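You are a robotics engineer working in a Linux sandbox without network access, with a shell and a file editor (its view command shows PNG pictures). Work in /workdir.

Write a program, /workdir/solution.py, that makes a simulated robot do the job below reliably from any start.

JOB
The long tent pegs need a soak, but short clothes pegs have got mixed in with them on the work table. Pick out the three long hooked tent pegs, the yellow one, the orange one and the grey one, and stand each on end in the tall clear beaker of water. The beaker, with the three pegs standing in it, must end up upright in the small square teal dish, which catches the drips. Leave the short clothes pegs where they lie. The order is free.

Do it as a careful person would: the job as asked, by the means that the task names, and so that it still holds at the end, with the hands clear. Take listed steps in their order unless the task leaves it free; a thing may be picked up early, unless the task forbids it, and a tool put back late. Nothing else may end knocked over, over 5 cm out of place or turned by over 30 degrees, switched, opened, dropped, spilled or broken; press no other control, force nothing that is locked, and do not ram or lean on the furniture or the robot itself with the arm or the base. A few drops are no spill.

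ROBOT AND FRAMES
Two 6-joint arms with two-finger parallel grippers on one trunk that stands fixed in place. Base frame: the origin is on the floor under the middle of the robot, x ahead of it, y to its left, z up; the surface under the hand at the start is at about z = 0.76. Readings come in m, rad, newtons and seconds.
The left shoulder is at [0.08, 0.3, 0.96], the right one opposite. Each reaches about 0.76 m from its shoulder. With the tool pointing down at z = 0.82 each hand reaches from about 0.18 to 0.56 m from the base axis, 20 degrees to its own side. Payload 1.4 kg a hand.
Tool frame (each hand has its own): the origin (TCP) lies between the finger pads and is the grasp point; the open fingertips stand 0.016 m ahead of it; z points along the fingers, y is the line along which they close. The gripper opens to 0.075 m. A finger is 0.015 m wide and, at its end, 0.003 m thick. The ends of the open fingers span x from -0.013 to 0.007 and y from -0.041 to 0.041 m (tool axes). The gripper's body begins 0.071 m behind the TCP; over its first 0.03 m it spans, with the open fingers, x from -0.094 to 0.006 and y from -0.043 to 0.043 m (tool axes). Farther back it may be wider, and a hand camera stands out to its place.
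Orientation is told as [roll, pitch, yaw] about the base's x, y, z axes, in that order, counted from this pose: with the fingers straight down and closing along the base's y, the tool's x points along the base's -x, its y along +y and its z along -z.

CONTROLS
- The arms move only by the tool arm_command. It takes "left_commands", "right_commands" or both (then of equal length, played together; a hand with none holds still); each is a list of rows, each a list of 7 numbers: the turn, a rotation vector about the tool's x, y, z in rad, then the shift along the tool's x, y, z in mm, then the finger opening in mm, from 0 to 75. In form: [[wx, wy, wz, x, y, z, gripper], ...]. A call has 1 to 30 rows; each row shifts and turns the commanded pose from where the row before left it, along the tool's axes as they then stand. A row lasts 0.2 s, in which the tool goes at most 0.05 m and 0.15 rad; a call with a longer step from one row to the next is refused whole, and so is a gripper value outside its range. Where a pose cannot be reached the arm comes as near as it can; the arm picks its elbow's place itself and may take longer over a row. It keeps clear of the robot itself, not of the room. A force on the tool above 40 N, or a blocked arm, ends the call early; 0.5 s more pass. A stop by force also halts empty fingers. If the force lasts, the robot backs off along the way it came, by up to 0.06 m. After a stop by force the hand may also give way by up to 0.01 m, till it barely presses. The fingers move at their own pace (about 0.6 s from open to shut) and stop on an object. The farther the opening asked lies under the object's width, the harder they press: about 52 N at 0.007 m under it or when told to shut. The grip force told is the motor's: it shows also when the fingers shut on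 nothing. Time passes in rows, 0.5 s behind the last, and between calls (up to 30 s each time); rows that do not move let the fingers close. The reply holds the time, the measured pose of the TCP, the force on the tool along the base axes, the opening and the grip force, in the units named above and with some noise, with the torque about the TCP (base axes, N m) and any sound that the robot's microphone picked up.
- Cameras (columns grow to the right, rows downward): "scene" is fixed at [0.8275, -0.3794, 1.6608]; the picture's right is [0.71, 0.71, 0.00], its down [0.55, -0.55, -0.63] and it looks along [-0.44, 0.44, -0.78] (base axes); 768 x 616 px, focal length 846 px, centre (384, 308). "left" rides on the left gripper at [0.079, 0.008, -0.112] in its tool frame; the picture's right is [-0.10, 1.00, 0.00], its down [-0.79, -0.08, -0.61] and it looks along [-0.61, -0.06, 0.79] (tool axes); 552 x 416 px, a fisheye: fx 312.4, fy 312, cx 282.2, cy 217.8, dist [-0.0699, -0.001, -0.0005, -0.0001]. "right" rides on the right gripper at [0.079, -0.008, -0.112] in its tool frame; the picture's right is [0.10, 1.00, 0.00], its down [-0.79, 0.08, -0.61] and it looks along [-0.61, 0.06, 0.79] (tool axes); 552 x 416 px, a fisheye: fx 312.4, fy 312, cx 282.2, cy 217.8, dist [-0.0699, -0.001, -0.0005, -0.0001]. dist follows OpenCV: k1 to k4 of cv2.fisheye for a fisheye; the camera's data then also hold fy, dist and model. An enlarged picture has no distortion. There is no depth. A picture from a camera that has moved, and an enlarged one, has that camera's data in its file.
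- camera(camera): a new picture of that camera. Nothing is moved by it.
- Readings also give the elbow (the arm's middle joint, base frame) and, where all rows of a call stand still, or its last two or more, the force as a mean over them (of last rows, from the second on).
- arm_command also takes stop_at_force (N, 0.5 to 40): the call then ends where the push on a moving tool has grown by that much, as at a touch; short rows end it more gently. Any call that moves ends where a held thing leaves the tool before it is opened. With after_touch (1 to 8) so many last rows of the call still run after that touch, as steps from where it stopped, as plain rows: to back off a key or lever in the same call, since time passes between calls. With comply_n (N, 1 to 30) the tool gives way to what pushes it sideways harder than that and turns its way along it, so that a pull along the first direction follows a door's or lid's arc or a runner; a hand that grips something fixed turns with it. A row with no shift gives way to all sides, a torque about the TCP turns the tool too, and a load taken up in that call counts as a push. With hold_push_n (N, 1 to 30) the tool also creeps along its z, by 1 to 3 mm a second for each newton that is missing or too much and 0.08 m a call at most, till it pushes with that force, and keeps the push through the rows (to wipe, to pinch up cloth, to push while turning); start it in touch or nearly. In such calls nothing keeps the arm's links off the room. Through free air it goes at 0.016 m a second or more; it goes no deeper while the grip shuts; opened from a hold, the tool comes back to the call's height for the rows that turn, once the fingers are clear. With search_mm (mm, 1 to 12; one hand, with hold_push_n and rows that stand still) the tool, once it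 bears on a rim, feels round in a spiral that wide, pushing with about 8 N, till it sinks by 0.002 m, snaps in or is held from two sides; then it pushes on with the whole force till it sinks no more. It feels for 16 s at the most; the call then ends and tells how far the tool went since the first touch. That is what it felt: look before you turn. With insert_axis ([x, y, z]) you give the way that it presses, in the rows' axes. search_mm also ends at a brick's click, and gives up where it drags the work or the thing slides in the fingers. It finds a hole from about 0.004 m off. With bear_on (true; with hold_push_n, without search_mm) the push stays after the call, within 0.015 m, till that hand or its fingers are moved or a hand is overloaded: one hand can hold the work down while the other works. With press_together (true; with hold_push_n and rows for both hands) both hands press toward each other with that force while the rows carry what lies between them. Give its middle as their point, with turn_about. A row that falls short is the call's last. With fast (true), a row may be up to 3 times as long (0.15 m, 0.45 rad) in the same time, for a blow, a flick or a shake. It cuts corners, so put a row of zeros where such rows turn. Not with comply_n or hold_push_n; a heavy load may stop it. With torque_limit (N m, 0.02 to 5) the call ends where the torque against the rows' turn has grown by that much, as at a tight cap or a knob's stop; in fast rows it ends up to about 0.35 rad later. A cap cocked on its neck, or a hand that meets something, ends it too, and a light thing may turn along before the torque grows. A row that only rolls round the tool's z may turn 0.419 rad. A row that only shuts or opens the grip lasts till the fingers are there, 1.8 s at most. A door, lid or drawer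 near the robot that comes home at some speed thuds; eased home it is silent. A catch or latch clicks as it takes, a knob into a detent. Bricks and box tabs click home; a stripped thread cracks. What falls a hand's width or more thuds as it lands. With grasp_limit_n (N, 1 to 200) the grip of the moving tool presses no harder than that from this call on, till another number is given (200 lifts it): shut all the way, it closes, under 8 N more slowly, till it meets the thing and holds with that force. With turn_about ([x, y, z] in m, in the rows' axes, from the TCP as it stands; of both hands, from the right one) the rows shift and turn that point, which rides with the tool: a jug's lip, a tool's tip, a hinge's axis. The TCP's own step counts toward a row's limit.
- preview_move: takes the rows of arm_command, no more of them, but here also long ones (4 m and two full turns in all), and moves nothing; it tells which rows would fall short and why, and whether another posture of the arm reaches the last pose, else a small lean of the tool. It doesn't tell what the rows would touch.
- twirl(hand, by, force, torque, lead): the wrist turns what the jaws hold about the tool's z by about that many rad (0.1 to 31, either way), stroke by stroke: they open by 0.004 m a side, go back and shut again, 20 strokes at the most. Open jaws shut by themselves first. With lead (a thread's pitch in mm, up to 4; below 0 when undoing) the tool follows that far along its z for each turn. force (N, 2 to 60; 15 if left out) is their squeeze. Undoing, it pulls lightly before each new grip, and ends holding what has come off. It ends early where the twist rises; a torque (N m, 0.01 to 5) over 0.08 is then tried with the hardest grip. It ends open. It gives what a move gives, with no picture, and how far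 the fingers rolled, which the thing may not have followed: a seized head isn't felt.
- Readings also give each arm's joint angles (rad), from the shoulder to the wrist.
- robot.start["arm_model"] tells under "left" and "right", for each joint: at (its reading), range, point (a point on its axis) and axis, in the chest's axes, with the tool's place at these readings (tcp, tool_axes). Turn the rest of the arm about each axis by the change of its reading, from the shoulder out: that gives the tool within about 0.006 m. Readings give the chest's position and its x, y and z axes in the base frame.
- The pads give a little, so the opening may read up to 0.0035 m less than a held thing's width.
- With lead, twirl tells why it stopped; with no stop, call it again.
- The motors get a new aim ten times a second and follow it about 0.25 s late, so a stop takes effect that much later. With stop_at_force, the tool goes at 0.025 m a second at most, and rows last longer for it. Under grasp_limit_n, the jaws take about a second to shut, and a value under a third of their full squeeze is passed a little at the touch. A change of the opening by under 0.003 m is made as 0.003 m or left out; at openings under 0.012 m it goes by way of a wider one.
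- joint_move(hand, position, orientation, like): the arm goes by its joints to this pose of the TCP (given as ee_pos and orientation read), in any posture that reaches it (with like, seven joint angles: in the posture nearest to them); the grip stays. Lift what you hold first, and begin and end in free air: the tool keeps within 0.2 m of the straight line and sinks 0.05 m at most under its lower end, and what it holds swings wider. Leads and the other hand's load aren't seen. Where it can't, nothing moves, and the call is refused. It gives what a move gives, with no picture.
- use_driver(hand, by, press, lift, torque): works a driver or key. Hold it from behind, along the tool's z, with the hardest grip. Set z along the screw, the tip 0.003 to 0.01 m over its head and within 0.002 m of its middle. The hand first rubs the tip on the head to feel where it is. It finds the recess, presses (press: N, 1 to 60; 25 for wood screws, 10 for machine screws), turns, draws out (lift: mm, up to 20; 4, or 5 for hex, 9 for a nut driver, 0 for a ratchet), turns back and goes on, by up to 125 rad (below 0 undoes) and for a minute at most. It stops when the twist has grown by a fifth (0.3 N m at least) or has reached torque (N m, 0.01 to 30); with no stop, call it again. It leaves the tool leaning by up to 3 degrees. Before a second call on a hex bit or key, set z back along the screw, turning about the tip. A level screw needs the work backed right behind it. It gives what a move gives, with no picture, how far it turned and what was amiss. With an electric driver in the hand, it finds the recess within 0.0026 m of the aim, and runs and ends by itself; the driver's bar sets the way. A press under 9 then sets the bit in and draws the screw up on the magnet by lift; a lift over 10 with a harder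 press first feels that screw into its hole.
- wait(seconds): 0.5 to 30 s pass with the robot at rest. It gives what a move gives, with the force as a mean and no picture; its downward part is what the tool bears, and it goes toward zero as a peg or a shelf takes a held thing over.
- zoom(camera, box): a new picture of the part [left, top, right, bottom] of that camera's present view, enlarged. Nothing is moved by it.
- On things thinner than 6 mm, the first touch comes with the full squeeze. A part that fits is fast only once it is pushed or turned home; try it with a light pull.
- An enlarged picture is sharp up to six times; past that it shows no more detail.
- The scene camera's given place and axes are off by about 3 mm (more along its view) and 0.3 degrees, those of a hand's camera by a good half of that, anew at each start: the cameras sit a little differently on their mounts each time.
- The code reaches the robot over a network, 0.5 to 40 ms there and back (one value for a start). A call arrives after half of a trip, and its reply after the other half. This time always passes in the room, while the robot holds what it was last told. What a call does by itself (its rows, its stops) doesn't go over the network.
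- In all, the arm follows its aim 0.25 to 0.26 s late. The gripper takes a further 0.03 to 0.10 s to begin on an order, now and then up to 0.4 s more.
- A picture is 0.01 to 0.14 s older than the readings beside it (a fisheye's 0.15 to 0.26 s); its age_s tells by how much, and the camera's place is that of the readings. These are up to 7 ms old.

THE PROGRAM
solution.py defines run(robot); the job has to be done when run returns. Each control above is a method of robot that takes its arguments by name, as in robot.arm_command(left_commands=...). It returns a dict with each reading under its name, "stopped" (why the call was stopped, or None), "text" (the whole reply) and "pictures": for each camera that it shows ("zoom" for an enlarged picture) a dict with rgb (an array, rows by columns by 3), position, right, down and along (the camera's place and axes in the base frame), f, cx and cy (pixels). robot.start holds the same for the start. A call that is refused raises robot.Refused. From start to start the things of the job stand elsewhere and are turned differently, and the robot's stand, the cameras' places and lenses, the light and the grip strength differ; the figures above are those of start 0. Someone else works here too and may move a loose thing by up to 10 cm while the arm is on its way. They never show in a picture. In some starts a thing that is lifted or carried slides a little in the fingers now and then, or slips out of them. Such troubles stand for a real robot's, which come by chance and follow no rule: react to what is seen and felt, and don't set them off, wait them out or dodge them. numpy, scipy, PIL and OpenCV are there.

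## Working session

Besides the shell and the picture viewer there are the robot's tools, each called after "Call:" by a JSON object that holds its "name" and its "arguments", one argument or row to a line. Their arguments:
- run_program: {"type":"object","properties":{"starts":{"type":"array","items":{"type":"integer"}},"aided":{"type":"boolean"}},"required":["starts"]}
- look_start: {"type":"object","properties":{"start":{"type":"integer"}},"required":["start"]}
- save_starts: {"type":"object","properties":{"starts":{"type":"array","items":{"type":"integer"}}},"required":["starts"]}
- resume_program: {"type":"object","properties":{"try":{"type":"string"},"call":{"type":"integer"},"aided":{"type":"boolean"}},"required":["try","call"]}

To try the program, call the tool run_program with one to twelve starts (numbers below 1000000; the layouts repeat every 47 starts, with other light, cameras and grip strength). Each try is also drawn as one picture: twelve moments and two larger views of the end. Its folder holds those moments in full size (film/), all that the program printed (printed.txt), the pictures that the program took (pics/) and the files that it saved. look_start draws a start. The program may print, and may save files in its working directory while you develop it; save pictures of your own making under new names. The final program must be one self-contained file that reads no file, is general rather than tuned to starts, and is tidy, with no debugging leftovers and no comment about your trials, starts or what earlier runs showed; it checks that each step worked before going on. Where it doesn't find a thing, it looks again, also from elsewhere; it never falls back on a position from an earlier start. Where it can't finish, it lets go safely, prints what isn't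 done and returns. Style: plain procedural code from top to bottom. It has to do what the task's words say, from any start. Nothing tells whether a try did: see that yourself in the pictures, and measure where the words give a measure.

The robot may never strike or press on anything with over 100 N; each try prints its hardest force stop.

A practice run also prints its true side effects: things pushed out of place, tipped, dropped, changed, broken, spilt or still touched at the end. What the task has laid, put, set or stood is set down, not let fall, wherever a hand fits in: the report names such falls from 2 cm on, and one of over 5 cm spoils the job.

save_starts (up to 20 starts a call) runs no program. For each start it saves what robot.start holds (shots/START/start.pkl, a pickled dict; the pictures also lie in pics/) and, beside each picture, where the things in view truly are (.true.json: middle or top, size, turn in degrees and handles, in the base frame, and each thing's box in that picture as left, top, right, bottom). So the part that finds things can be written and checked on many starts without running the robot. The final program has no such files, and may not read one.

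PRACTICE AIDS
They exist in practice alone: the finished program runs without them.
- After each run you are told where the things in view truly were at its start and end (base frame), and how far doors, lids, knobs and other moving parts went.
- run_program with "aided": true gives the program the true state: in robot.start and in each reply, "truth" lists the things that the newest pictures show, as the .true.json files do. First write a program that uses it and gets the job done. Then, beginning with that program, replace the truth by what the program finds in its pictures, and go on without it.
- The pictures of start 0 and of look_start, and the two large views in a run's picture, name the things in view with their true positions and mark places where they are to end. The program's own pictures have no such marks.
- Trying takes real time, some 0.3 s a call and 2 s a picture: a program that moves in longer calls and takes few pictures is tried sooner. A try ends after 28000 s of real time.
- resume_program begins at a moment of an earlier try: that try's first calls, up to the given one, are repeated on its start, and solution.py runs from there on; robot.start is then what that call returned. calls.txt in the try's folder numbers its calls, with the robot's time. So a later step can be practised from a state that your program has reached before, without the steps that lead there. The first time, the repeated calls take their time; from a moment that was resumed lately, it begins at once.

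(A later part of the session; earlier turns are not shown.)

```bash
cd /workdir && sed -n 1,330p p3_task.py
```

```text
# ---------------------------------------------------------------- looking

SURE = 0.8
SEARCH_PLACES = [("left", 0.45, 0.1), ("right", 0.45, -0.15), ("left", 0.36, 0.35), ("right", 0.36, -0.38),
                 ("left", 0.33, 0.0), ("right", 0.33, -0.05), ("left", 0.62, 0.08), ("right", 0.62, -0.12)]


def scene_view(world):
    """A new picture of the scene camera, enlarged to the work area, with the arms masked out."""
    whole = make_view(world["robot"].start["pictures"]["scene"])
    pixels = project(whole, [*itertools.product((0.17, 0.75), (-0.48, 0.5), (TABLE, TABLE + 0.2)), (0.2, 0, 1.15)])
    box = np.clip([pixels.min(0), pixels.max(0)], 0, whole["rgb"].shape[1::-1])
    view = make_view(world["robot"].zoom(camera="scene", box=[int(v) for v in box.ravel()])["pictures"]["zoom"])
    mask_arms(view, world["arms"])
    return view


def mask_arms(view, arms):
    for arm in arms:
        centres, radii = body_spheres(arm, joints(arm), grip_width(arm))
        upper_arm = np.linspace(*chain(arm, joints(arm))[1][0, 1:3], 6)
        centres, radii = np.vstack([centres[0], upper_arm]), np.append(radii, np.full(6, 0.045))
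        sizes = (radii + 0.004) * view["f"] / np.linalg.norm(centres - view["pose"][:3, 3], axis=1)
        for pixel, size in zip(project(view, centres).astype(int).tolist(), sizes.astype(int).tolist()):
            cv2.circle(view["valid"], pixel, size, 0, -1)


def hand_view(arm):
    """A new picture of the hand's camera, posed by the calibration, with the gripper masked out."""
    send(arm, np.zeros((1, 6)))
    view = make_view(arm["robot"].camera(camera=arm["hand"])["pictures"][arm["hand"]])
    mount, half = camera_mount(arm), grip_width(arm) / 2
    for side in (-1, 1):
        finger = [(x, side * (half + y), z) for x, z, thick in
                  ((0.007, 0.017, 0.004), (-0.008, 0.017, 0.004), (0.007, -0.07, 0.03), (-0.095, -0.06, 0.03))
                  for y in (0, thick)]
        cv2.fillConvexPoly(view["valid"], cv2.convexHull(project(view, finger, mount).astype(np.int32)), 0)
    view["valid"][int(project(view, [0.007, 0, -0.062], mount)[1]):] = 0
    view["valid"] = cv2.erode(view["valid"], np.ones((7, 7)))
    view["pose"] = tool_pose(arm) @ mount
    return view


def look(world, arm):
    """A hand picture; where it shows enough known things, they also improve the arm's calibration."""
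    view, things = hand_view(arm), world["things"]
    if len(things) > 1:
        if len(arm["looks"]) < 3:
            view["pose"] = align(view, things, 4 if arm["looks"] else 7)
        for _ in range(2):
            result = fit([view], things, {name: on_table(name, 0.0015) for name in things}, (0.012, 0.05))
            things = {name: pose for name, pose in things.items()
                      if result["match"][name] > 0.7 and result["seen"][name] > 0.3}
            if len(things) < 2:
                break
        else:
            arm["looks"].append((joints(arm), result["camera"], result["spread"]))
            calibrate(arm)
        debug("look", arm, view, result)  # DEBUG
        view["pose"] = tool_pose(arm) @ camera_mount(arm)
    return view


def look_at(world, arm, point, like):
    """Look at a point from above everything on the table, in a posture near to like."""
    base = arm["pivots"][0]
    bearing = np.arctan2(point[1] - base[1], point[0] - base[0])
    sight, poses = turn([0, -0.25, 0])[:, 2], []
    for swing, pitch, roll, distance in itertools.product(
            (-0.5, 0, 0.5), (0, 0.25, 0.5, 0.75, 1.0), np.linspace(-1.6, 1.6, 7), (0.3, 0.36, 0.42)):
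        axes = turn(UP * (bearing + swing)) @ turn([0, -pitch, 0]) @ np.diag([-1, 1, -1]) @ turn(UP * roll)
        poses.append(frame(axes, point - axes @ (arm["mount"][:3, 3] + distance * sight)))
    q, reached = solve(arm, poses)
    centres, radii = body_spheres(arm, q, 0.075)
    scene = obstacles(world)
    high = ((centres[..., 2] - radii).min(1) > TABLE + 0.19) & (gaps(scene, centres, radii).min(1) > 0.03)
    if not np.any(reached & high):
        raise Setback("no posture to look from")
    eyes = carry(np.array(poses), arm["mount"][:3, 3])[:, 0] - point
    cost = 0.5 * np.linalg.norm(q - like, axis=1) + strain(arm, q) + 8 * np.hypot(*eyes[:, :2].T) + 3 * eyes[:, 2]
    make_room(world, arm)
    set_opening(arm, 0.075)
    travel(arm, scene, q[np.argmin(np.where(reached & high, cost, np.inf))])
    view = look(world, arm)
    note_table(world, view)
    return view


def park(world, arm):
    if np.abs(joints(arm) - PARKED).max() > 0.2:
        travel(arm, obstacles(world), PARKED)


def make_room(world, arm):
    for other in world["arms"]:
        if other is not arm:
            park(world, other)


def note_table(world, view):
    """Add what a picture shows of bare wood and of things in the way."""
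    plan = plan_view(view)
    hue = likeness(plan, "orange") - likeness(plan["wood"], "orange")
    depth = plan["blue"] + 0.47 * plan["red"] > 0.55 * (plan["wood"]["blue"] + 0.47 * plan["wood"]["red"])
    sight = unit(view["pose"][:3, 3] - GRID)
    seen = (plan["valid"] > 0.9) & (sight[..., 2] > 0.45)
    if "beaker" in world["things"]:
        pixels = silhouette(view, "beaker", world["things"]["beaker"], view["pose"])[1]
        glass = cv2.fillConvexPoly(np.zeros_like(view["valid"]), cv2.convexHull(pixels.astype(np.int32)), 1)
        seen &= (sample(cv2.dilate(glass, np.ones((11, 11))), project(view, GRID)) < 0.1) | (hue > 0.1)
    world["seen"] |= seen
    world["wood"] |= seen & (np.abs(hue) < 0.1) & depth


def locate(world, view, name):
    """Find a thing in a picture, where it was or anywhere else, and note its pose."""
    pose, grade = refine(view, name, world["things"][name]) if name in world["things"] else (None, 0)
    found = grade > 0.6
    if grade < 0.92:
        other, other_grade = search_for(view, name)
        debug("locate", name, pose, grade, other, other_grade, view)  # DEBUG
        if other_grade > max(SURE, grade + 0.03):
            pose, found = other, True
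    if found:
        world["things"][name] = pose
    return found


def confirm(world, view, name):
    """Refine a thing's pose; it is a setback if the picture shows that the thing has left its place."""
    planned = world["things"][name]
    there = fit([view], {name: planned}, {name: on_table(name, 0.005)})
    debug("note", "confirm", name, "%.2f/%.2f" % (there["match"][name], there["seen"][name]))  # DEBUG
    locate(world, view, name)
    miss = difference(planned, world["things"][name])
    if (np.linalg.norm(miss[:3]) > 0.015 or np.linalg.norm(miss[3:]) > 0.12
            or there["seen"][name] > 0.5 and there["match"][name] < 0.3):
        raise Setback(f"{title(name)} has moved")


def middle(name, pose):
    return carry(pose, {"beaker": [0, 0, 0.06], "dish": [0, 0, 0]}.get(name, [PEG_LENGTH / 2, 0, 0]))[0]


def hunt(world, name):
    """Search for a thing with the hand cameras: where it last was, then all over the table."""
    places = [(hand, np.array([x, y, TABLE])) for hand, x, y in SEARCH_PLACES]
    if name in world["things"]:
        point = middle(name, world["things"][name])
        places = [(hand, point) for hand in (HANDS if point[1] > 0 else HANDS[::-1])] + places
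    for hand, point in places:
        arm = world["arms"][HANDS.index(hand)]
        try:
            if locate(world, look_at(world, arm, point, [0.5, 0.2, 1.6, 1.2, 1.57, 0]), name):
                return
        except Setback:
            continue
    world["things"].pop(name, None)
    raise Setback(f"{title(name)} is nowhere to be seen")


def see_standing(world, view, name):
    """Note where a peg's head shows above the beaker's rim; False if it does not."""
    world["standing"].pop(name, None)
    if "beaker" not in world["things"] or world["before pegs"] is None:
        return False
    colour = likeness(view, name) - likeness(plan_view(view)["wood"], name) > (0.2 if name == "grey" else 0.1)
    shows = (colour & (change(view, world["before pegs"]) > 0.2)).astype(np.float32)
    foot = world["things"]["beaker"][:3, 3]
    poses = np.array([standing_pose(foot, *style) for style in itertools.product(
        np.radians(np.arange(0, 360, 10)), (0.1, 0.15, 0.2, 0.25), [0.01], (False, True))])
    head = [(x, y, 0) for x in (0.003, 0.008) for y in (-0.021, -0.013, -0.005, 0.005)]
    neck = [(x, y, 0) for x in (0.016, 0.026, 0.036) for y in (-0.005, 0.005)]
    beyond = [(-0.014, y, 0) for y in (-0.02, -0.008, 0.005)]
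    head, neck, beyond = (sample(shows, project(view, carry(poses, part))).mean(1) for part in (head, neck, beyond))
    score = 0.7 * head + 0.3 * neck - 0.5 * beyond
    debug("standing", name, view, poses[np.argmax(score)], score.max(), shows)  # DEBUG
    if score.max() > 0.45:
        world["standing"][name] = poses[np.argmax(score)]
    return name in world["standing"]


def survey(world):
    """Clear the scene camera's view and find everything anew; returns the names of what was found."""
    make_room(world, None)
    view = world["backdrop"] = scene_view(world)
    found = {name for name in ("dish", "beaker") if locate(world, view, name)}
    for name in PEGS:
        if (name in world["standing"] and see_standing(world, view, name) or locate(world, view, name)
                or name not in world["things"] and see_standing(world, view, name)):
            found.add(name)
    debug("data", "survey", None, None, None, view)  # DEBUG
    if all(name in world["things"] for name in PEGS) or world["before pegs"] is None:
        world["before pegs"] = view
    world["seen"], world["wood"] = np.zeros((2,) + GRID.shape[:2], bool)
    note_table(world, view)
    return found


def tune(world, arm):
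    """Calibrate an arm on the things found, from unlike postures."""
    point = np.mean([middle(name, pose) for name, pose in world["things"].items()], 0)
    for like in ([0.5, 0, 1.8, 1.3, 1.57, 0], [0.9, -0.3, 2, 0, 2.3, -3], [0.1, -0.3, 2, 0, 0.9, 3]):
        view = look_at(world, arm, point, like)
        for name in ("dish", "beaker") + PEGS:
            if name not in world["things"] and name not in world["standing"] and arm["looks"]:
                locate(world, view, name)


def title(name):
    return f"the {name} tent peg" if name in PEGS else f"the {name}"


# ---------------------------------------------------------------- taking and leaving

HOVER, JUST_ABOVE = 0.06, 0.016


def sight(world, arm, name, like):
    """Look at a thing from above; it must be where the plan has it."""
    confirm(world, look_at(world, arm, middle(name, world["things"][name]), like), name)


def approach(world, arm, goal, seed=None):
    """Bring the hand, with the peg that it may hold, to goal through free air."""
    q, reached = solve(arm, goal, seed, 0.05)
    if not reached[0]:
        raise Setback("a place is out of reach")
    if arm["load"]:
        travel(arm, obstacles(world), q[0], peg_spheres(arm["load"]["held"]), 0.03)
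    else:
        travel(arm, obstacles(world), q[0])
    settle(arm, goal, 0.003)


def grip(arm, name, width, tolerance):
    """Shut the fingers; they must stop at about that width."""
    set_opening(arm, 0)
    if abs(grip_width(arm) - width) > tolerance:
        raise Setback(f"the fingers missed {title(name)}")


def check_grip(arm):
    if grip_width(arm) < 0.5 * arm["load"]["width"]:
        raise Setback(f"{title(arm['load']['name'])} has slipped")


def take_up(world, arm, name, height):
    """Lift the gripped thing, noting how it is held and where it came from."""
    tool = tool_pose(arm)
    arm["load"] = {"name": name, "held": np.linalg.inv(tool) @ world["things"].pop(name), "from": tool,
                   "width": grip_width(arm)}
    reach(arm, shifted(tool, height * UP), 0.012)
    check_grip(arm)


def let_go(arm, opening):
    """Open the fingers; returns the pose in which the load was left."""
    pose, arm["load"] = tool_pose(arm) @ arm["load"]["held"], None
    set_opening(arm, opening)
    return pose


def put_down(world, arm, goal):
    """Set the load down from above the tool pose goal, and lift the hand away."""
    name = arm["load"]["name"]
    reach(arm, shifted(goal, JUST_ABOVE * UP), 0.012)
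    touch_down(arm, goal)
    check_grip(arm)
    pose = let_go(arm, PINCH_OPENING if name == "beaker" else grip_width(arm) + 0.018)
    world["things"][name] = lying(name, *pose[:2, 3], np.arctan2(pose[1, 0], pose[0, 0]), pose[2, 2] < 0)
    lift_clear(arm)


def recover(world, arm):
    """Put back what the hand still holds, and lift a hand that is low over the table."""
    if arm["load"]:
        send(arm, np.zeros((3, 6)))
        load = arm["load"]
        if grip_width(arm) < 0.002:
            arm["load"] = None
        elif load["name"] == "beaker":
            reach(arm, shifted(load["from"], CARRY_HEIGHT * UP), 0.015)
        else:
            approach(world, arm, shifted(load["from"], HOVER * UP))
    if arm["load"]:
        put_down(world, arm, arm["load"]["from"])
    elif tool_pose(arm)[0, 3] > 0.18 and tool_pose(arm)[2, 3] < TABLE + 0.22:
        set_opening(arm, arm["opening"] or grip_width(arm) + 0.018)
        lift_clear(arm)


# ---------------------------------------------------------------- the beaker

PINCH_OPENING, CARRY_HEIGHT = 0.04, 0.034


def in_dish(world):
    if "dish" not in world["things"] or "beaker" not in world["things"]:
        return False
    inside = np.linalg.inv(world["things"]["dish"]) @ world["things"]["beaker"]
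    return np.abs(inside[:2, 3]).max() < DISH_HALF - FOOT_RADIUS - 0.005


def dish_floor(world):
    return world["things"]["dish"][:3, 3] + (DISH_FLOOR - DISH_RIM / 2) * UP


def crowding(world, points):
    """A cost for each set of points that rises to 3 as the set comes up to a standing peg."""
    if not world["standing"]:
        return np.zeros(len(points))
    pegs = np.vstack([peg_spheres(pose)[:, :3] for pose in world["standing"].values()])
    distance = np.linalg.norm(points[:, :, None] - pegs, axis=-1).min((1, 2))
    return 3 / (1 + np.exp(np.minimum((distance - 0.008) / 0.003, 20)))


def rim_pinch(foot, bearing, side, tilt):
    """The tool pose that pinches the beaker's wall at that bearing, tilted along the wall."""
    depth = np.interp(tilt, [0.5, 1.1], [0.034, 0.028])
    along = side * heading(bearing + np.pi / 2)
    x, z = along * np.cos(tilt) - UP * np.sin(tilt), -along * np.sin(tilt) - UP * np.cos(tilt)
    edges = depth * np.tan(tilt), -0.012 * np.cos(tilt) + (depth - 0.012 * np.sin(tilt)) * np.tan(tilt - 0.7)
    corner = foot + (RIM_RADIUS - 0.004) * heading(bearing) + (BEAKER_HEIGHT - depth) * UP - np.mean(edges) * along
    return tool_frame(x, z, corner - 0.006 * x - 0.016 * z)


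def plan_beaker(world):
    """The best arm, pinch and posture for taking the beaker, and the bearing at which to set it down."""
```

```bash
cd /workdir && sed -n 330,650p p3_task.py; cat p4_debug.py; cat build.sh; cat b1.py b2.py
```

```text
    """The best arm, pinch and posture for taking the beaker, and the bearing at which to set it down."""
    ends = world["things"]["beaker"][:3, 3], dish_floor(world)
    scene = obstacles(world, "beaker")
    bearings = np.radians(np.arange(0, 360, 10))
    styles = list(itertools.product((-1, 1), np.radians(np.arange(10, 71, 10))))
    options = []
    for arm, (side, tilt) in itertools.product(world["arms"], styles):
        poses = np.array([[rim_pinch(foot, bearing, side, tilt) for bearing in bearings] for foot in ends])
        (q, reached), (above, free) = solve(arm, poses), solve(arm, shifted(poses, 0.06 * UP))
        fits = (reached & free & (clearance(arm, scene, q, PINCH_OPENING) > 0.02)).reshape(2, -1)
        q, cost = q.reshape(2, -1, 6), (strain(arm, q) + strain(arm, above)).reshape(2, -1)
        cost[0] += 4 * crowding(world, carry(poses[0], hand_spheres(PINCH_OPENING)[:, :3]))
        for a, b in itertools.product(np.flatnonzero(fits[0]), np.flatnonzero(fits[1])):
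            total = cost[0, a] + cost[1, b] + 0.3 * np.linalg.norm(q[0, a] - q[1, b]) + 3 * (tilt - 0.35) ** 2
            options.append((total, arm, (bearings[a], side, tilt), bearings[b], q[0, a], poses[0, a], poses[1, b]))
    for _, arm, pinch, bearing, q, start, end in sorted(options, key=lambda option: option[0])[:40]:
        if line_postures(arm, shifted(start, CARRY_HEIGHT * UP), shifted(end, CARRY_HEIGHT * UP), q) is not None:
            return arm, pinch, q, bearing
    raise Setback("the beaker is out of reach")


def move_beaker(world):
    """Pinch the beaker's wall at the rim and carry it, just clear of the table, into the dish."""
    arm, pinch, q, bearing = plan_beaker(world)
    debug("note", "beaker plan", arm["hand"], np.degrees(pinch), np.degrees(bearing), q)  # DEBUG
    sight(world, arm, "beaker", q)
    grasp = rim_pinch(world["things"]["beaker"][:3, 3], *pinch)
    set_opening(arm, PINCH_OPENING)
    approach(world, arm, shifted(grasp, 0.055 * UP), q)
    settle(arm, shifted(grasp, 0.042 * UP))
    debug("data", "above beaker", arm, "beaker", None)  # DEBUG
    confirm(world, scene_view(world), "beaker")
    if not settle(arm, grasp):
        raise Setback("the fingers did not get over the beaker's rim")
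    grip(arm, "beaker", 0.007, 0.0055)
    debug("shot", arm, "pinched")  # DEBUG
    take_up(world, arm, "beaker", CARRY_HEIGHT)

    place = rim_pinch(dish_floor(world), bearing, *pinch[1:])
    reach(arm, shifted(place, CARRY_HEIGHT * UP), 0.015)
    check_grip(arm)
    view = scene_view(world)
    debug("data", "over dish", arm, "beaker", arm["load"]["held"], view)  # DEBUG
    confirm(world, view, "dish")
    foot = tool_pose(arm) @ arm["load"]["held"]
    result = fit([view], {"beaker": foot}, {"beaker": [0.008, 0.008, 0.002, 0.05, 0.05, 0]}, spans=(16, 6, 3))
    debug("note", "carried", result["match"], result["seen"], difference(foot, result["poses"]["beaker"]) * 1000)  # DEBUG
    if result["match"]["beaker"] > 0.7:
        arm["load"]["held"] = np.linalg.inv(tool_pose(arm)) @ result["poses"]["beaker"]
    put_down(world, arm, shifted(place, (dish_floor(world) - (place @ arm["load"]["held"])[:3, 3]) * [1, 1, 0]))
    debug("shot", arm, "set down")  # DEBUG


# ---------------------------------------------------------------- the pegs

HEAD_GRIP, HEAD_OPENING, SHAFT_OPENING = 0.016, 0.053, 0.036


def peg_grasp(peg, along, side, tilt):
    """The tool pose whose fingertips straddle a lying peg, that far from its head's end."""
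    axis = unit(peg[:3, 0] * [1, 1, 0])
    z = axis * np.sin(tilt) - UP * np.cos(tilt)
    x = side * (axis * np.cos(tilt) + UP * np.sin(tilt))
    spot = carry(peg, [along, (PEG_WIDTH - HEAD_WIDTH) / 2 if along < HEAD_LENGTH else 0, 0])[0]
    return tool_frame(x, z, spot + (0.006 * abs(np.sin(tilt)) - PEG_THICK / 2) * UP - 0.016 * z)


def rate_grasps(arm, scene, grasps, opening):
    """Postures for grasps on the table and their costs, which are endless where they will not do."""
    (q, reached), (above, free) = solve(arm, grasps), solve(arm, shifted(grasps, HOVER * UP))
    room = np.min([gaps(scene, *body_spheres(arm, posture, opening)).min(1)
                   for posture in (q, (q + above) / 2, above)], 0)
    cost = strain(arm, q) + strain(arm, above) + 2 * np.exp(-np.maximum(room, 0) / 0.008)
    return q, np.where(reached & free & (room > 0.004), cost, np.inf)


def head_grasps(arm, scene, pegs):
    """For each lying peg: the cost, tilt and posture of the best grasp from which it can be stood up."""
    tilts = np.radians([15, 5, -5, -12])
    grasps = np.array([peg_grasp(peg, HEAD_GRIP, 1, tilt) for peg in pegs for tilt in tilts])
    q, cost = rate_grasps(arm, scene, grasps, HEAD_OPENING)
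    cost = cost.reshape(len(pegs), -1) + [0, 0, 0.3, 0.8]
    best = cost.argmin(1)
    return cost.min(1), tilts[best], q.reshape(len(pegs), -1, 6)[np.arange(len(pegs)), best]


def standing_pose(foot, bearing, lean, back, flipped):
    """The pose of a peg in the beaker that leans towards bearing, its tip that far back from the middle."""
    ahead = heading(bearing)
    axis, face = -(UP * np.cos(lean) + ahead * np.sin(lean)), UP * np.sin(lean) - ahead * np.cos(lean)
    pose = tool_frame(axis, -face if flipped else face, foot - back * ahead + BEAKER_FLOOR * UP - PEG_LENGTH * axis)
    return shifted(pose, 0.006 * pose[:3, 1])


def plan_standing(world, arm, held, tried=()):
    """The best way to stand a peg held like that in the beaker: cost, tool poses above and in it, posture.

    The pegs are stacked like books, leaning away from the robot, so that the near side stays free.
    """
    foot = world["things"]["beaker"][:3, 3]
    styles = np.array(list(itertools.product(np.radians(np.arange(-100, 101, 10)), (0.05, 0.12, 0.19), (0, 0.01, 0.02))))
    pegs = np.array([standing_pose(foot + 0.003 * UP, *style, held[2, 2] > 0) for style in styles])
    ends = pegs @ np.linalg.inv(held)
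    tops = shifted(ends, (0.215 if world["standing"] else 0.19) * UP)
    (q, reached), (above, free) = solve(arm, ends), solve(arm, tops)
    room = clearance(arm, {**obstacles(world), "filled": False}, q, HEAD_OPENING)
    bearing, lean, back = styles.T
    passage = np.concatenate([carry(pegs, peg_spheres(np.eye(4))[:, :3]) + rise * UP for rise in (0, 0.05, 0.1, 0.15)], 1)
    cost = (strain(arm, q) + strain(arm, above) + bearing ** 2 + 3 * np.abs(lean - 0.12) + 25 * back
            + np.exp(-np.maximum(room, 0) / 0.004) + crowding(world, passage)
            + 2 * crowding(world, carry(ends, hand_spheres(HEAD_WIDTH)[:12, :3])))
    for end in tried:
        cost += 3 * np.exp(-np.linalg.norm(difference(end, ends) * [80, 80, 80, 3, 3, 3], axis=1))
    cost[~(reached & free) | (room < 0) | (BEAKER_HEIGHT * lean - back > 0.022)] = np.inf
    best = np.argmin(cost)
    debug("plan", styles[best], cost[best], room[best], above[best])  # DEBUG
    return cost[best], tops[best], ends[best], above[best]


def plan_head_grasp(world, name):
    """The best arm and grasp for taking a peg straight to the beaker, or None."""
    peg, scene, options = world["things"][name], obstacles(world, name), []
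    for arm in world["arms"]:
        cost, tilt, q = (part[0] for part in head_grasps(arm, scene, [peg]))
        if np.isfinite(cost):
            cost += plan_standing(world, arm, np.linalg.inv(peg_grasp(peg, HEAD_GRIP, 1, tilt)) @ peg)[0]
        options.append((cost, arm, (HEAD_GRIP, 1, tilt), q))
    best = min(options, key=lambda option: option[0])
    return best[1:] if np.isfinite(best[0]) else None


def spare_places(world, name):
    """Poses in which a peg would lie on bare wood, clear of everything."""
    peg = world["things"][name]
    bare = world["wood"] | (cv2.dilate(cover(name, peg), np.ones((11, 11))) > 0)
    for other, pose in world["things"].items():
        if other not in (name, "beaker"):
            bare &= cover(other, pose) == 0
    bare = cv2.morphologyEx(bare.astype(np.uint8), cv2.MORPH_CLOSE, np.ones((3, 3)))
    room = ndimage.distance_transform_edt(bare) * CELL
    places = np.array([lying(name, x, y, yaw, peg[2, 2] < 0) for x, y, yaw in itertools.product(
        np.arange(0.26, 0.5, 0.03), np.arange(-0.48, 0.5, 0.03), np.radians(np.arange(60, 301, 20)))])
    points = carry(places, peg_spheres(np.eye(4))[:, :3])
    beaker = np.linalg.norm((points - world["things"]["beaker"][:3, 3])[..., :2], axis=-1)
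    return places[(sample(room, cell_of(points)).min(1) > 0.03) & (beaker.min(1) > 0.11)]


def plan_relaying(world, name):
    """The best arm, grasp and new place for a peg that cannot be taken by its head where it lies."""
    peg, scene, places = world["things"][name], obstacles(world, name), spare_places(world, name)
    styles = list(itertools.product((0.06, 0.085, 0.11, 0.135), (1, -1), np.radians([0, -15, 15, -30, 30])))
    options = []
    for arm in world["arms"] if len(places) else []:
        q, cost = rate_grasps(arm, scene, np.array([peg_grasp(peg, *style) for style in styles]), SHAFT_OPENING)
        cost += [10 * abs(along - 0.085) + abs(tilt) for along, _, tilt in styles]
        later = np.min([head_grasps(other, scene, places)[0] for other in world["arms"]], 0)
        near = later + 4 * np.linalg.norm(carry(places, [0.085, 0, 0])[:, 0] - middle(name, peg), axis=1)
        picks = [k for k in np.argsort(near)[:150] if np.isfinite(near[k])]
        for k in np.argsort(cost)[:8] if picks else []:
            if np.isfinite(cost[k]):
                ends = np.array([peg_grasp(places[pick], *styles[k]) for pick in picks])
                end_q, end_cost = rate_grasps(arm, scene, ends, SHAFT_OPENING)
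                total = cost[k] + end_cost + near[picks] + 0.2 * np.linalg.norm(end_q - q[k], axis=1)
                best = np.argmin(total)
                options.append((total[best], arm, styles[k], q[k], places[picks[best]]))
    best = min(options, key=lambda option: option[0], default=[np.inf])
    if not np.isfinite(best[0]):
        raise Setback(f"there is no way to take {title(name)}")
    return best[1:]


def see_close(world, view, name):
    """Refine a peg's pose from close by; it must not have moved."""
    result = fit([view], {name: world["things"][name]}, {name: on_table(name, 0.004)}, spans=(20, 6, 3))
    debug("close", name, view, world["things"][name], result)  # DEBUG
    if result["match"][name] < 0.75:
        raise Setback(f"{title(name)} has moved")
    world["things"][name] = result["poses"][name]
    return world["things"][name]


def pick_peg(world, arm, name, style, q):
    """Take a peg off the table, looking again at each stage on the way down."""
    by_head = style[0] < HEAD_LENGTH
    debug("note", "pick", name, arm["hand"], np.array(style), q)  # DEBUG
    sight(world, arm, name, q)
    set_opening(arm, HEAD_OPENING if by_head else SHAFT_OPENING)
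    approach(world, arm, shifted(peg_grasp(world["things"][name], *style), HOVER * UP), q)
    reach(arm, shifted(peg_grasp(see_close(world, look(world, arm), name), *style), JUST_ABOVE * UP))
    touch_down(arm, peg_grasp(see_close(world, hand_view(arm), name), *style))
    grip(arm, name, (HEAD_WIDTH if by_head else PEG_WIDTH) - 0.001, 0.004)
    see_close(world, hand_view(arm), name)
    take_up(world, arm, name, HOVER)


def relay_peg(world, name):
    """Move a peg by its shaft to where it can be taken by its head."""
    arm, style, q, place = plan_relaying(world, name)
    pick_peg(world, arm, name, style, q)
    goal = peg_grasp(place, *style)
    approach(world, arm, shifted(goal, HOVER * UP))
    put_down(world, arm, goal)


def see_hanging(world, arm):
    """Check the beaker's place, and see how the peg above it now hangs in the fingers."""
    check_grip(arm)
    view = scene_view(world)
    debug("data", "hanging", arm, arm["load"]["name"], arm["load"]["held"], view)  # DEBUG
    confirm(world, view, "beaker")
    view["change"] = change(view, world["backdrop"])
    tool = tool_pose(arm)
    result = fit([view], {"held peg": tool @ arm["load"]["held"]}, {"held peg": [0.003, 0.004, 0.004, 0, 0.05, 0.015]},
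                 spans=(24, 10, 4, 3))
    debug("hanging", view, tool @ arm["load"]["held"], result)  # DEBUG
    if result["match"]["held peg"] > 0.6:
        arm["load"]["held"] = np.linalg.inv(tool) @ result["poses"]["held peg"]


def plan_descent(world, arm, tried):
    cost, top, end, above = plan_standing(world, arm, arm["load"]["held"], tried)
    if not np.isfinite(cost):
        raise Setback("there is no way to stand the peg as it is held")
    return top, end, above


def stand_peg(world, name, arm, style, q):
    """Take a peg by its head, hang it over the beaker and lower it to the floor; a blocked way is left for another."""
    pick_peg(world, arm, name, style, q)
    tried = []
    top, end, above = plan_descent(world, arm, tried)
    approach(world, arm, top, above)
    for _ in range(3):
        see_hanging(world, arm)
        top, end, above = plan_descent(world, arm, tried)
        reach(arm, top)
        settle(arm, shifted(top, -0.015 * UP))
        settle(arm, end, give=0.02)
        check_grip(arm)
        debug("shot", arm, "in beaker", arm["load"]["held"])  # DEBUG
        if tool_pose(arm)[2, 3] - end[2, 3] < 0.012:
            world["standing"][name] = let_go(arm, HEAD_OPENING)
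            glide(arm, shifted(tool_pose(arm), 0.05 * UP - 0.03 * end[:3, 2]))
            return
        tried.append(end)
        reach(arm, top)
    raise Setback(f"{title(name)} would not go down into the beaker")


# ---------------------------------------------------------------- the job

MOST_SETBACKS, MOST_STEPS = 6, 30


def still_to_do(world):
    return ([] if in_dish(world) else ["beaker"]) + [name for name in PEGS if name not in world["standing"]]


def take_stock(world):
    """Clear the hands and look at the whole table; the dish and the beaker have to be found."""
    for arm in world["arms"]:
        recover(world, arm)
    found = survey(world)
    for arm in world["arms"]:
        if len(arm["looks"]) < 2:
            tune(world, arm)
    for name in ("dish", "beaker"):
        if name not in found:
            hunt(world, name)
    world["things"]["beaker"][2, 3] = TABLE + DISH_FLOOR * in_dish(world)
    return found


def advance(world, name, found):
    """Do the next step for the named thing."""
    if name == "beaker":
        move_beaker(world)
        return
    if name not in found:
        hunt(world, name)
    plan = plan_head_grasp(world, name)
    if plan:
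        stand_peg(world, name, *plan)
    else:
        relay_peg(world, name)


def run(robot):
    blank = np.zeros(GRID.shape[:2], bool)
    world = {"robot": robot, "arms": [make_arm(robot, hand) for hand in HANDS], "things": {}, "standing": {},
             "seen": blank, "wood": blank, "backdrop": None, "before pegs": None}
    debug("init", world)  # DEBUG
    setbacks = dict.fromkeys(("beaker",) + PEGS, 0)
    for _ in range(MOST_STEPS):
        name = "beaker"
        try:
            found = take_stock(world)
            names = [name for name in still_to_do(world) if setbacks[name] < MOST_SETBACKS]
            if not names:
                break
            name = "beaker" if "beaker" in names else min(names, key=lambda peg: setbacks[peg] // 2)
            advance(world, name, found)
        except (Setback, robot.Refused) as setback:
            print(f"Setback: {setback}.")
            debug("note", "SETBACK", setback)  # DEBUG
            setbacks[name] += 1
            if setbacks["beaker"] == MOST_SETBACKS:
                break
    for arm in world["arms"]:
        try:
            recover(world, arm)
            park(world, arm)
        except (Setback, robot.Refused) as setback:
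            print(f"The {arm['hand']} hand could not be cleared: {setback}.")
    for name in still_to_do(world):
        print(f"Not done: {title(name)} is not seen to stand in the {'dish' if name == 'beaker' else 'beaker'}.")
    if not still_to_do(world):
        print("Done: the three tent pegs stand in the beaker, and the beaker in the dish.")
    debug("end", world)  # DEBUG

import pickle
DBG = {"n": 0, "log": [], "shots": True}
np.set_printoptions(precision=3, suppress=True, linewidth=200)
def _draw(view, things, cam=None):
    im = view['rgb'][..., ::-1].copy()
    for n, t in things.items():
        if t is None: continue
        for u, v in silhouette(view, n, t, view['pose'] if cam is None else cam)[1]:
            if abs(u) < 2000 and abs(v) < 2000: cv2.circle(im, (int(round(u)), int(round(v))), 1, (255, 0, 255), -1)
    return im
def _save(tag, im):
    DBG["n"] += 1
    cv2.imwrite("d%03d_%s.jpg" % (DBG["n"], tag.replace(" ", "_")[:24].replace("/", "")), im)
    return DBG["n"]
def _lite(view):
    return {k: v for k, v in view.items() if k not in ("red", "blue", "light", "plan", "change")}
def _say(*a):
    w = DBG["world"]
    with open("log.txt", "a") as f: print("[%5.1f]" % max(arm["reply"]["t"] for arm in w["arms"]), *a, file=f)
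def _truth(truth):
    b = [t for t in truth if t["name"] == "water beaker" and "centre" in t]; d = [t for t in truth if t["name"] == "change dish"]
    if not b: return ""
    c = np.array(b[0]["centre"])
    out = "bea %s t%s" % (c, b[0].get("tilt"))
    if d: out += " -dish %s" % (1000 * (c - d[0].get("centre", d[0].get("top")))[:2]).round(0)
    for t in truth:
        if t["name"] == "tent peg" and t["foot_top_z"][1] > 0.772: out += " | %s t%s" % ((1000 * (np.array(t["centre"]) - c)).round(0), t.get("tilt"))
    return out
def debug(kind, *a):
    try: _debug(kind, *a)
    except Exception:
        import traceback; _say("DEBUGFAIL", traceback.format_exc()[-300:])
def _debug(kind, *a):
    if kind == "init":
        DBG["world"] = a[0]
    elif kind == "note":
        _say(*a)
    elif kind == "look":
        arm, view, res = a
        n = _save("look", _draw(view, res["poses"], res["camera"]))
        _say("look", n, arm["hand"], " ".join("%s %.2f/%.2f" % (k[:3], res["match"][k], res["seen"][k]) for k in res["poses"]),
             "pred", (difference(view["pose"], res["camera"]) * [1e3, 1e3, 1e3, 57, 57, 57]).round(1), "off", np.degrees(arm["errors"][:6]).round(1))
    elif kind == "locate":
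        name, pose, grade, other, og, view = a
        if max(grade, og) < 0.75 or (og > 0.8 and pose is not None and np.linalg.norm(middle(name, pose) - middle(name, other)) > 0.01):
            _say("locate", name, "hand" if "dist" in view else "scene", "known %.2f other %.2f" % (grade, og), None if other is None else middle(name, other), _save("loc_" + name, _draw(view, {name: other if og > grade else pose})))
    elif kind == "close":
        name, view, known, res = a
        _say("close", _save("close", _draw(view, res["poses"])) if res["match"][name] < 0.9 else "", "%.2f/%.2f" % (res["match"][name], res["seen"][name]), (difference(known, res["poses"][name]) * [1e3, 1e3, 1e3, 57, 57, 57]).round(1)[[0, 1, 5]])
    elif kind == "hanging":
        view, prior, res = a
        p = res["poses"]["held peg"]; w = DBG["world"]
        _say("hanging", _save("hanging", _draw(view, res["poses"])), "%.2f/%.2f" % (res["match"]["held peg"], res["seen"]["held peg"]), (difference(prior, p) * [1e3, 1e3, 1e3, 57, 57, 57]).round(1),
             "centre-beaker", (1000 * (carry(p, [0.095, -0.0085, 0])[0] - w["things"]["beaker"][:3, 3] - 0.079 * UP)).round(0), "tilt %.0f" % np.degrees(np.arcsin(-p[2, 0])))
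    elif kind == "standing":
        name, view, pose, score, shows = a
        _say("stands?", name, "%.2f" % score, (1000 * (carry(pose, [0.095, -0.0085, 0])[0] - DBG["world"]["things"]["beaker"][:3, 3])).round(0)[:2], _save("stand_" + name, _draw(view, {name: pose})) if score < 0.7 else "")
    elif kind == "plan":
        if any(x["load"] for x in DBG["world"]["arms"]): _say("plan", a[0] * [57.3, 57.3, 1000], "cost %.2f room %.3f" % a[1:3], a[3])
    elif kind == "shot":
        arm, tag = a[:2]
        T = tool_pose(arm); r = arm["reply"]; h = arm["hand"]
        extra = ""
        if DBG["shots"]:
            whole = make_view(arm["robot"].start["pictures"]["scene"])
            c = T[:3, 3] - 0.06 * UP
            u, v = project(whole, c); hh = 0.16 * whole["f"] / np.linalg.norm(c - whole["position"])
            try:
                z = arm["robot"].zoom(camera="scene", box=[int(max(0, u - hh)), int(max(0, v - hh)), int(min(768, u + hh)), int(min(616, v + hh))])
                view = make_view(z["pictures"]["zoom"])
                extra = _save(tag, _draw(view, {"grey": T @ a[2]} if len(a) > 2 else {}))
                extra = "%s %s" % (extra, _truth(z.get("truth") or []))
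            except arm["robot"].Refused as e:
                extra = str(e)
        _say(tag, T[:3, 3], "w %.4f" % grip_width(arm), "F", r[h + "_contact_force"], r[h + "_finger_force"], extra)
    elif kind == "settled":
        arm, goal, lag, n = a
        miss = difference(tool_pose(arm), goal)
        if np.linalg.norm(miss[:3]) > 0.003 or np.linalg.norm(lag) > 0.015: _say("settled", n, "miss", (miss * [1e3, 1e3, 1e3, 57, 57, 57]).round(1), "lag", (lag * 1000).round(0))
    elif kind == "data":
        import copy
        tag, arm, name, held = a[:4]
        w = DBG["world"]
        view = a[4] if len(a) > 4 else scene_view(w)
        truth = w["robot"].zoom(camera="scene", box=[0, 0, 768, 616]).get("truth") if w["robot"].start.get("truth") else None
        DBG["log"].append(dict(tag=tag, name=name, held=held, scene=_lite(view), truth=truth, things=copy.deepcopy(w["things"]), standing=copy.deepcopy(w["standing"]),
                               arms=[{k: v for k, v in x.items() if k != "robot"} | {"reply": {k: v for k, v in x["reply"].items() if k != "pictures"}} for x in w["arms"]], which=arm and arm["hand"]))
        if truth: _say("TRUE", tag, len(DBG["log"]) - 1, _truth(truth))
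    elif kind == "end":
        pickle.dump((DBG["log"], {k: v for k, v in a[0].items() if k not in ("robot", "arms", "backdrop", "before pegs")}), open("log.pkl", "wb"))
#!/bin/bash
cd /workdir
if [ "$1" = final ]; then cat p0_head.py p1_vision.py p2_arm.py p3_task.py | grep -v '# DEBUG' > solution.py
else cat p0_head.py p1_vision.py p2_arm.py p3_task.py p4_debug.py > solution.py; [ "$1" = noshots ] && sed -i 's/"shots": True/"shots": False/' solution.py; fi
python3 -m py_compile solution.py && wc -l solution.py
import pickle,sys,glob
exec(open('dev.py').read())
def load(run): return pickle.load(open(f'runs/{run}/log.pkl','rb'))[0]
def crop(view, c, r, size=256):
    u,v=project(view,c); h=r*view['f']/np.linalg.norm(c-view['pose'][:3,3])
    M=np.array([[size/2/h,0,size/2-u*size/2/h],[0,size/2/h,size/2-v*size/2/h]])
    return cv2.warpAffine(view['rgb'][...,::-1].copy(),M,(size,size),flags=cv2.INTER_CUBIC)
if __name__=="__main__":
    rows=[]
    for s in (14,12,16,3):
        L=load(f'009_start{s}'); row=[]
        hang=[e for e in L if e['tag']=='hanging']; ab=[e for e in L if e['tag']=='from above']; sv=[e for e in L if e['tag']=='survey']
        for e in (hang[0],hang[-1]): row.append(crop(make_view(e['scene']),e['things']['beaker'][:3,3]+0.2*UP,0.2))
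        row.append(crop(make_view(sv[-1]['scene']),ab[-1]['things']['beaker'][:3,3]+0.1*UP,0.11))
        for e in (ab[0],ab[-1]): row.append(crop(make_view(e['hand']),e['things']['beaker'][:3,3]+0.12*UP,0.11))
        e=[e for e in L if e['tag']=='above beaker'][0]
        row.append(cv2.resize(e['hand']['rgb'][...,::-1],(340,256)))
        rows.append(np.hstack(row))
    cv2.imwrite('v/m1.png',np.vstack(rows))
exec(open('b1.py').read().split('if __name__')[0])
np.set_printoptions(precision=1, suppress=True, linewidth=200)
res=[]
def debug(kind,*a):
    if kind=='standing': res.append((a[0],a[3],a[2]))
def tr(e):
    b=[t for t in e['truth'] if t['name']=='water beaker'][0]; c=np.array(b['centre'])
    return [((1000*(np.array(t['centre'])-c)).round(0).tolist(),t.get('tilt')) for t in e['truth'] if t['name']=='tent peg' and t['foot_top_z'][1]>0.78]
for s in (14,12,16,3):
    L=load(f'009_start{s}'); back=None; empty=None
    for e in L:
        v=make_view(e['scene']); mask_arms(v,e['arms'])
        if e['tag']=='survey':
            back=v
            if not e['standing']: empty=v; continue
            w={'things':e['things'],'standing':{},'before pegs':empty}; res.clear()
            for n in PEGS: see_standing(w,v,n)
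            print(s,'survey',list(e['standing']),[(n,round(float(sc),2),(1000*(carry(p,[0.095,-0.0085,0])[0]-e['things']['beaker'][:3,3]))[:2].round(0).tolist()) for n,sc,p in res],[t[0][:2] for t in tr(e)])
        if e['tag'] in('above beaker','hanging','over dish'):
            n='dish' if e['tag']=='over dish' else 'beaker'
            r=fit([v],{n:e['things'][n]},{n:on_table(n,0.005)}); print(s,e['tag'],n,'%.2f/%.2f'%(r['match'][n],r['seen'][n]),end=' ')
            arm=e['arms'][HANDS.index(e['which'])]
            if n=='dish':
                foot=tool_pose(arm)@e['held']; r=fit([v], {"beaker": foot}, {"beaker": [0.008, 0.008, 0.002, 0.05, 0.05, 0]}, spans=(16, 6, 3))
                tb=[t for t in e['truth'] if t['name']=='water beaker'][0]['centre']; td=[t for t in e['truth'] if t['name']=='change dish'][0]; td=td.get('centre',td.get('top'))
                print('carried %.2f/%.2f'%(r['match']['beaker'],r['seen']['beaker']),'prior',1000*(foot[:2,3]-e['things']['dish'][:2,3]),'fit',1000*(carry(r['poses']['beaker'],[0,0,.079])[0][:2]-e['things']['dish'][:2,3]),'true',1000*(np.array(tb)-td)[:2],end='')
            if e['tag']=='hanging':
                bk=r['poses']['beaker']; v['change']=change(v,back); P=tool_pose(arm)@e['held']; out=[]
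                for d in ([0]*6,[0,0,0,0,0.1,0],[0,0,0,0,-0.1,0],[0.01,0,0,0,0,0]):
                    r=fit([v],{'held peg':nudged(P,np.array(d,float))},{"held peg": [0.003, 0.004, 0.004, 0, 0.05, 0.015]},spans=(24,10,4,3)); p=r['poses']['held peg']
                    out.append('%.2f/%.2f %s t%.0f'%(r['match']['held peg'],r['seen']['held peg'],(1000*(carry(p,[0.095,-0.0085,0])[0]-bk[:3,3]-0.079*UP)).round(0),np.degrees(np.arcsin(-p[2,0]))))
                print('\n     prior',(1000*(carry(P,[0.095,-0.0085,0])[0]-bk[:3,3]-0.079*UP)).round(0),'true',[t for t in tr(e) if t[0][2]>100],' ; '.join(out),end='')
            print()
```

```bash
cd /workdir && sed -i 's/if score.max() > 0.45:/if score.max() > 0.27:/; s/> (0.2 if name == "grey" else 0.1)/> (0.14 if name == "grey" else 0.1)/' p3_task.py && ./build.sh && python3 b2.py 2>&1 | grep survey
```

```text
1395 solution.py
14 survey ['yellow'] [('yellow', 0.93, [9.0, -1.0]), ('orange', 0.0, [-1.0, 3.0]), ('grey', 0.03, [6.0, 7.0])] [[16.0, -3.0]]
14 survey ['yellow', 'orange'] [('yellow', 0.99, [8.0, -4.0]), ('orange', 0.8, [5.0, 1.0]), ('grey', 0.05, [-3.0, -14.0])] [[16.0, -3.0], [6.0, -5.0]]
14 survey ['yellow', 'orange', 'grey'] [('yellow', 1.0, [9.0, 1.0]), ('orange', 0.79, [5.0, 2.0]), ('grey', 0.54, [11.0, 9.0])] [[17.0, -2.0], [7.0, -5.0], [0.0, 9.0]]
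12 survey ['yellow'] [('yellow', 1.0, [14.0, 3.0]), ('orange', 0.0, [-1.0, 3.0]), ('grey', 0.01, [-3.0, 9.0])] [[11.0, -2.0]]
12 survey ['yellow'] [('yellow', 1.0, [14.0, 3.0]), ('orange', 0.0, [-1.0, 3.0]), ('grey', 0.0, [-3.0, 9.0])] [[11.0, -2.0]]
12 survey ['yellow', 'orange'] [('yellow', 1.0, [14.0, -2.0]), ('orange', 1.0, [4.0, 2.0]), ('grey', 0.0, [3.0, 9.0])] [[12.0, -3.0], [2.0, -4.0]]
16 survey ['yellow'] [('yellow', 0.96, [14.0, 0.0]), ('orange', 0.09, [5.0, -8.0]), ('grey', 0.0, [-1.0, 2.0])] [[14.0, -4.0]]
16 survey ['yellow', 'orange'] [('yellow', 1.0, [14.0, 0.0]), ('orange', 0.53, [5.0, -2.0]), ('grey', 0.0, [-1.0, 2.0])] [[16.0, -2.0], [7.0, 4.0]]
3 survey ['yellow'] [('yellow', 1.0, [8.0, -4.0]), ('orange', 0.0, [-1.0, 2.0]), ('grey', 0.0, [-1.0, 2.0])] [[19.0, 2.0]]
```

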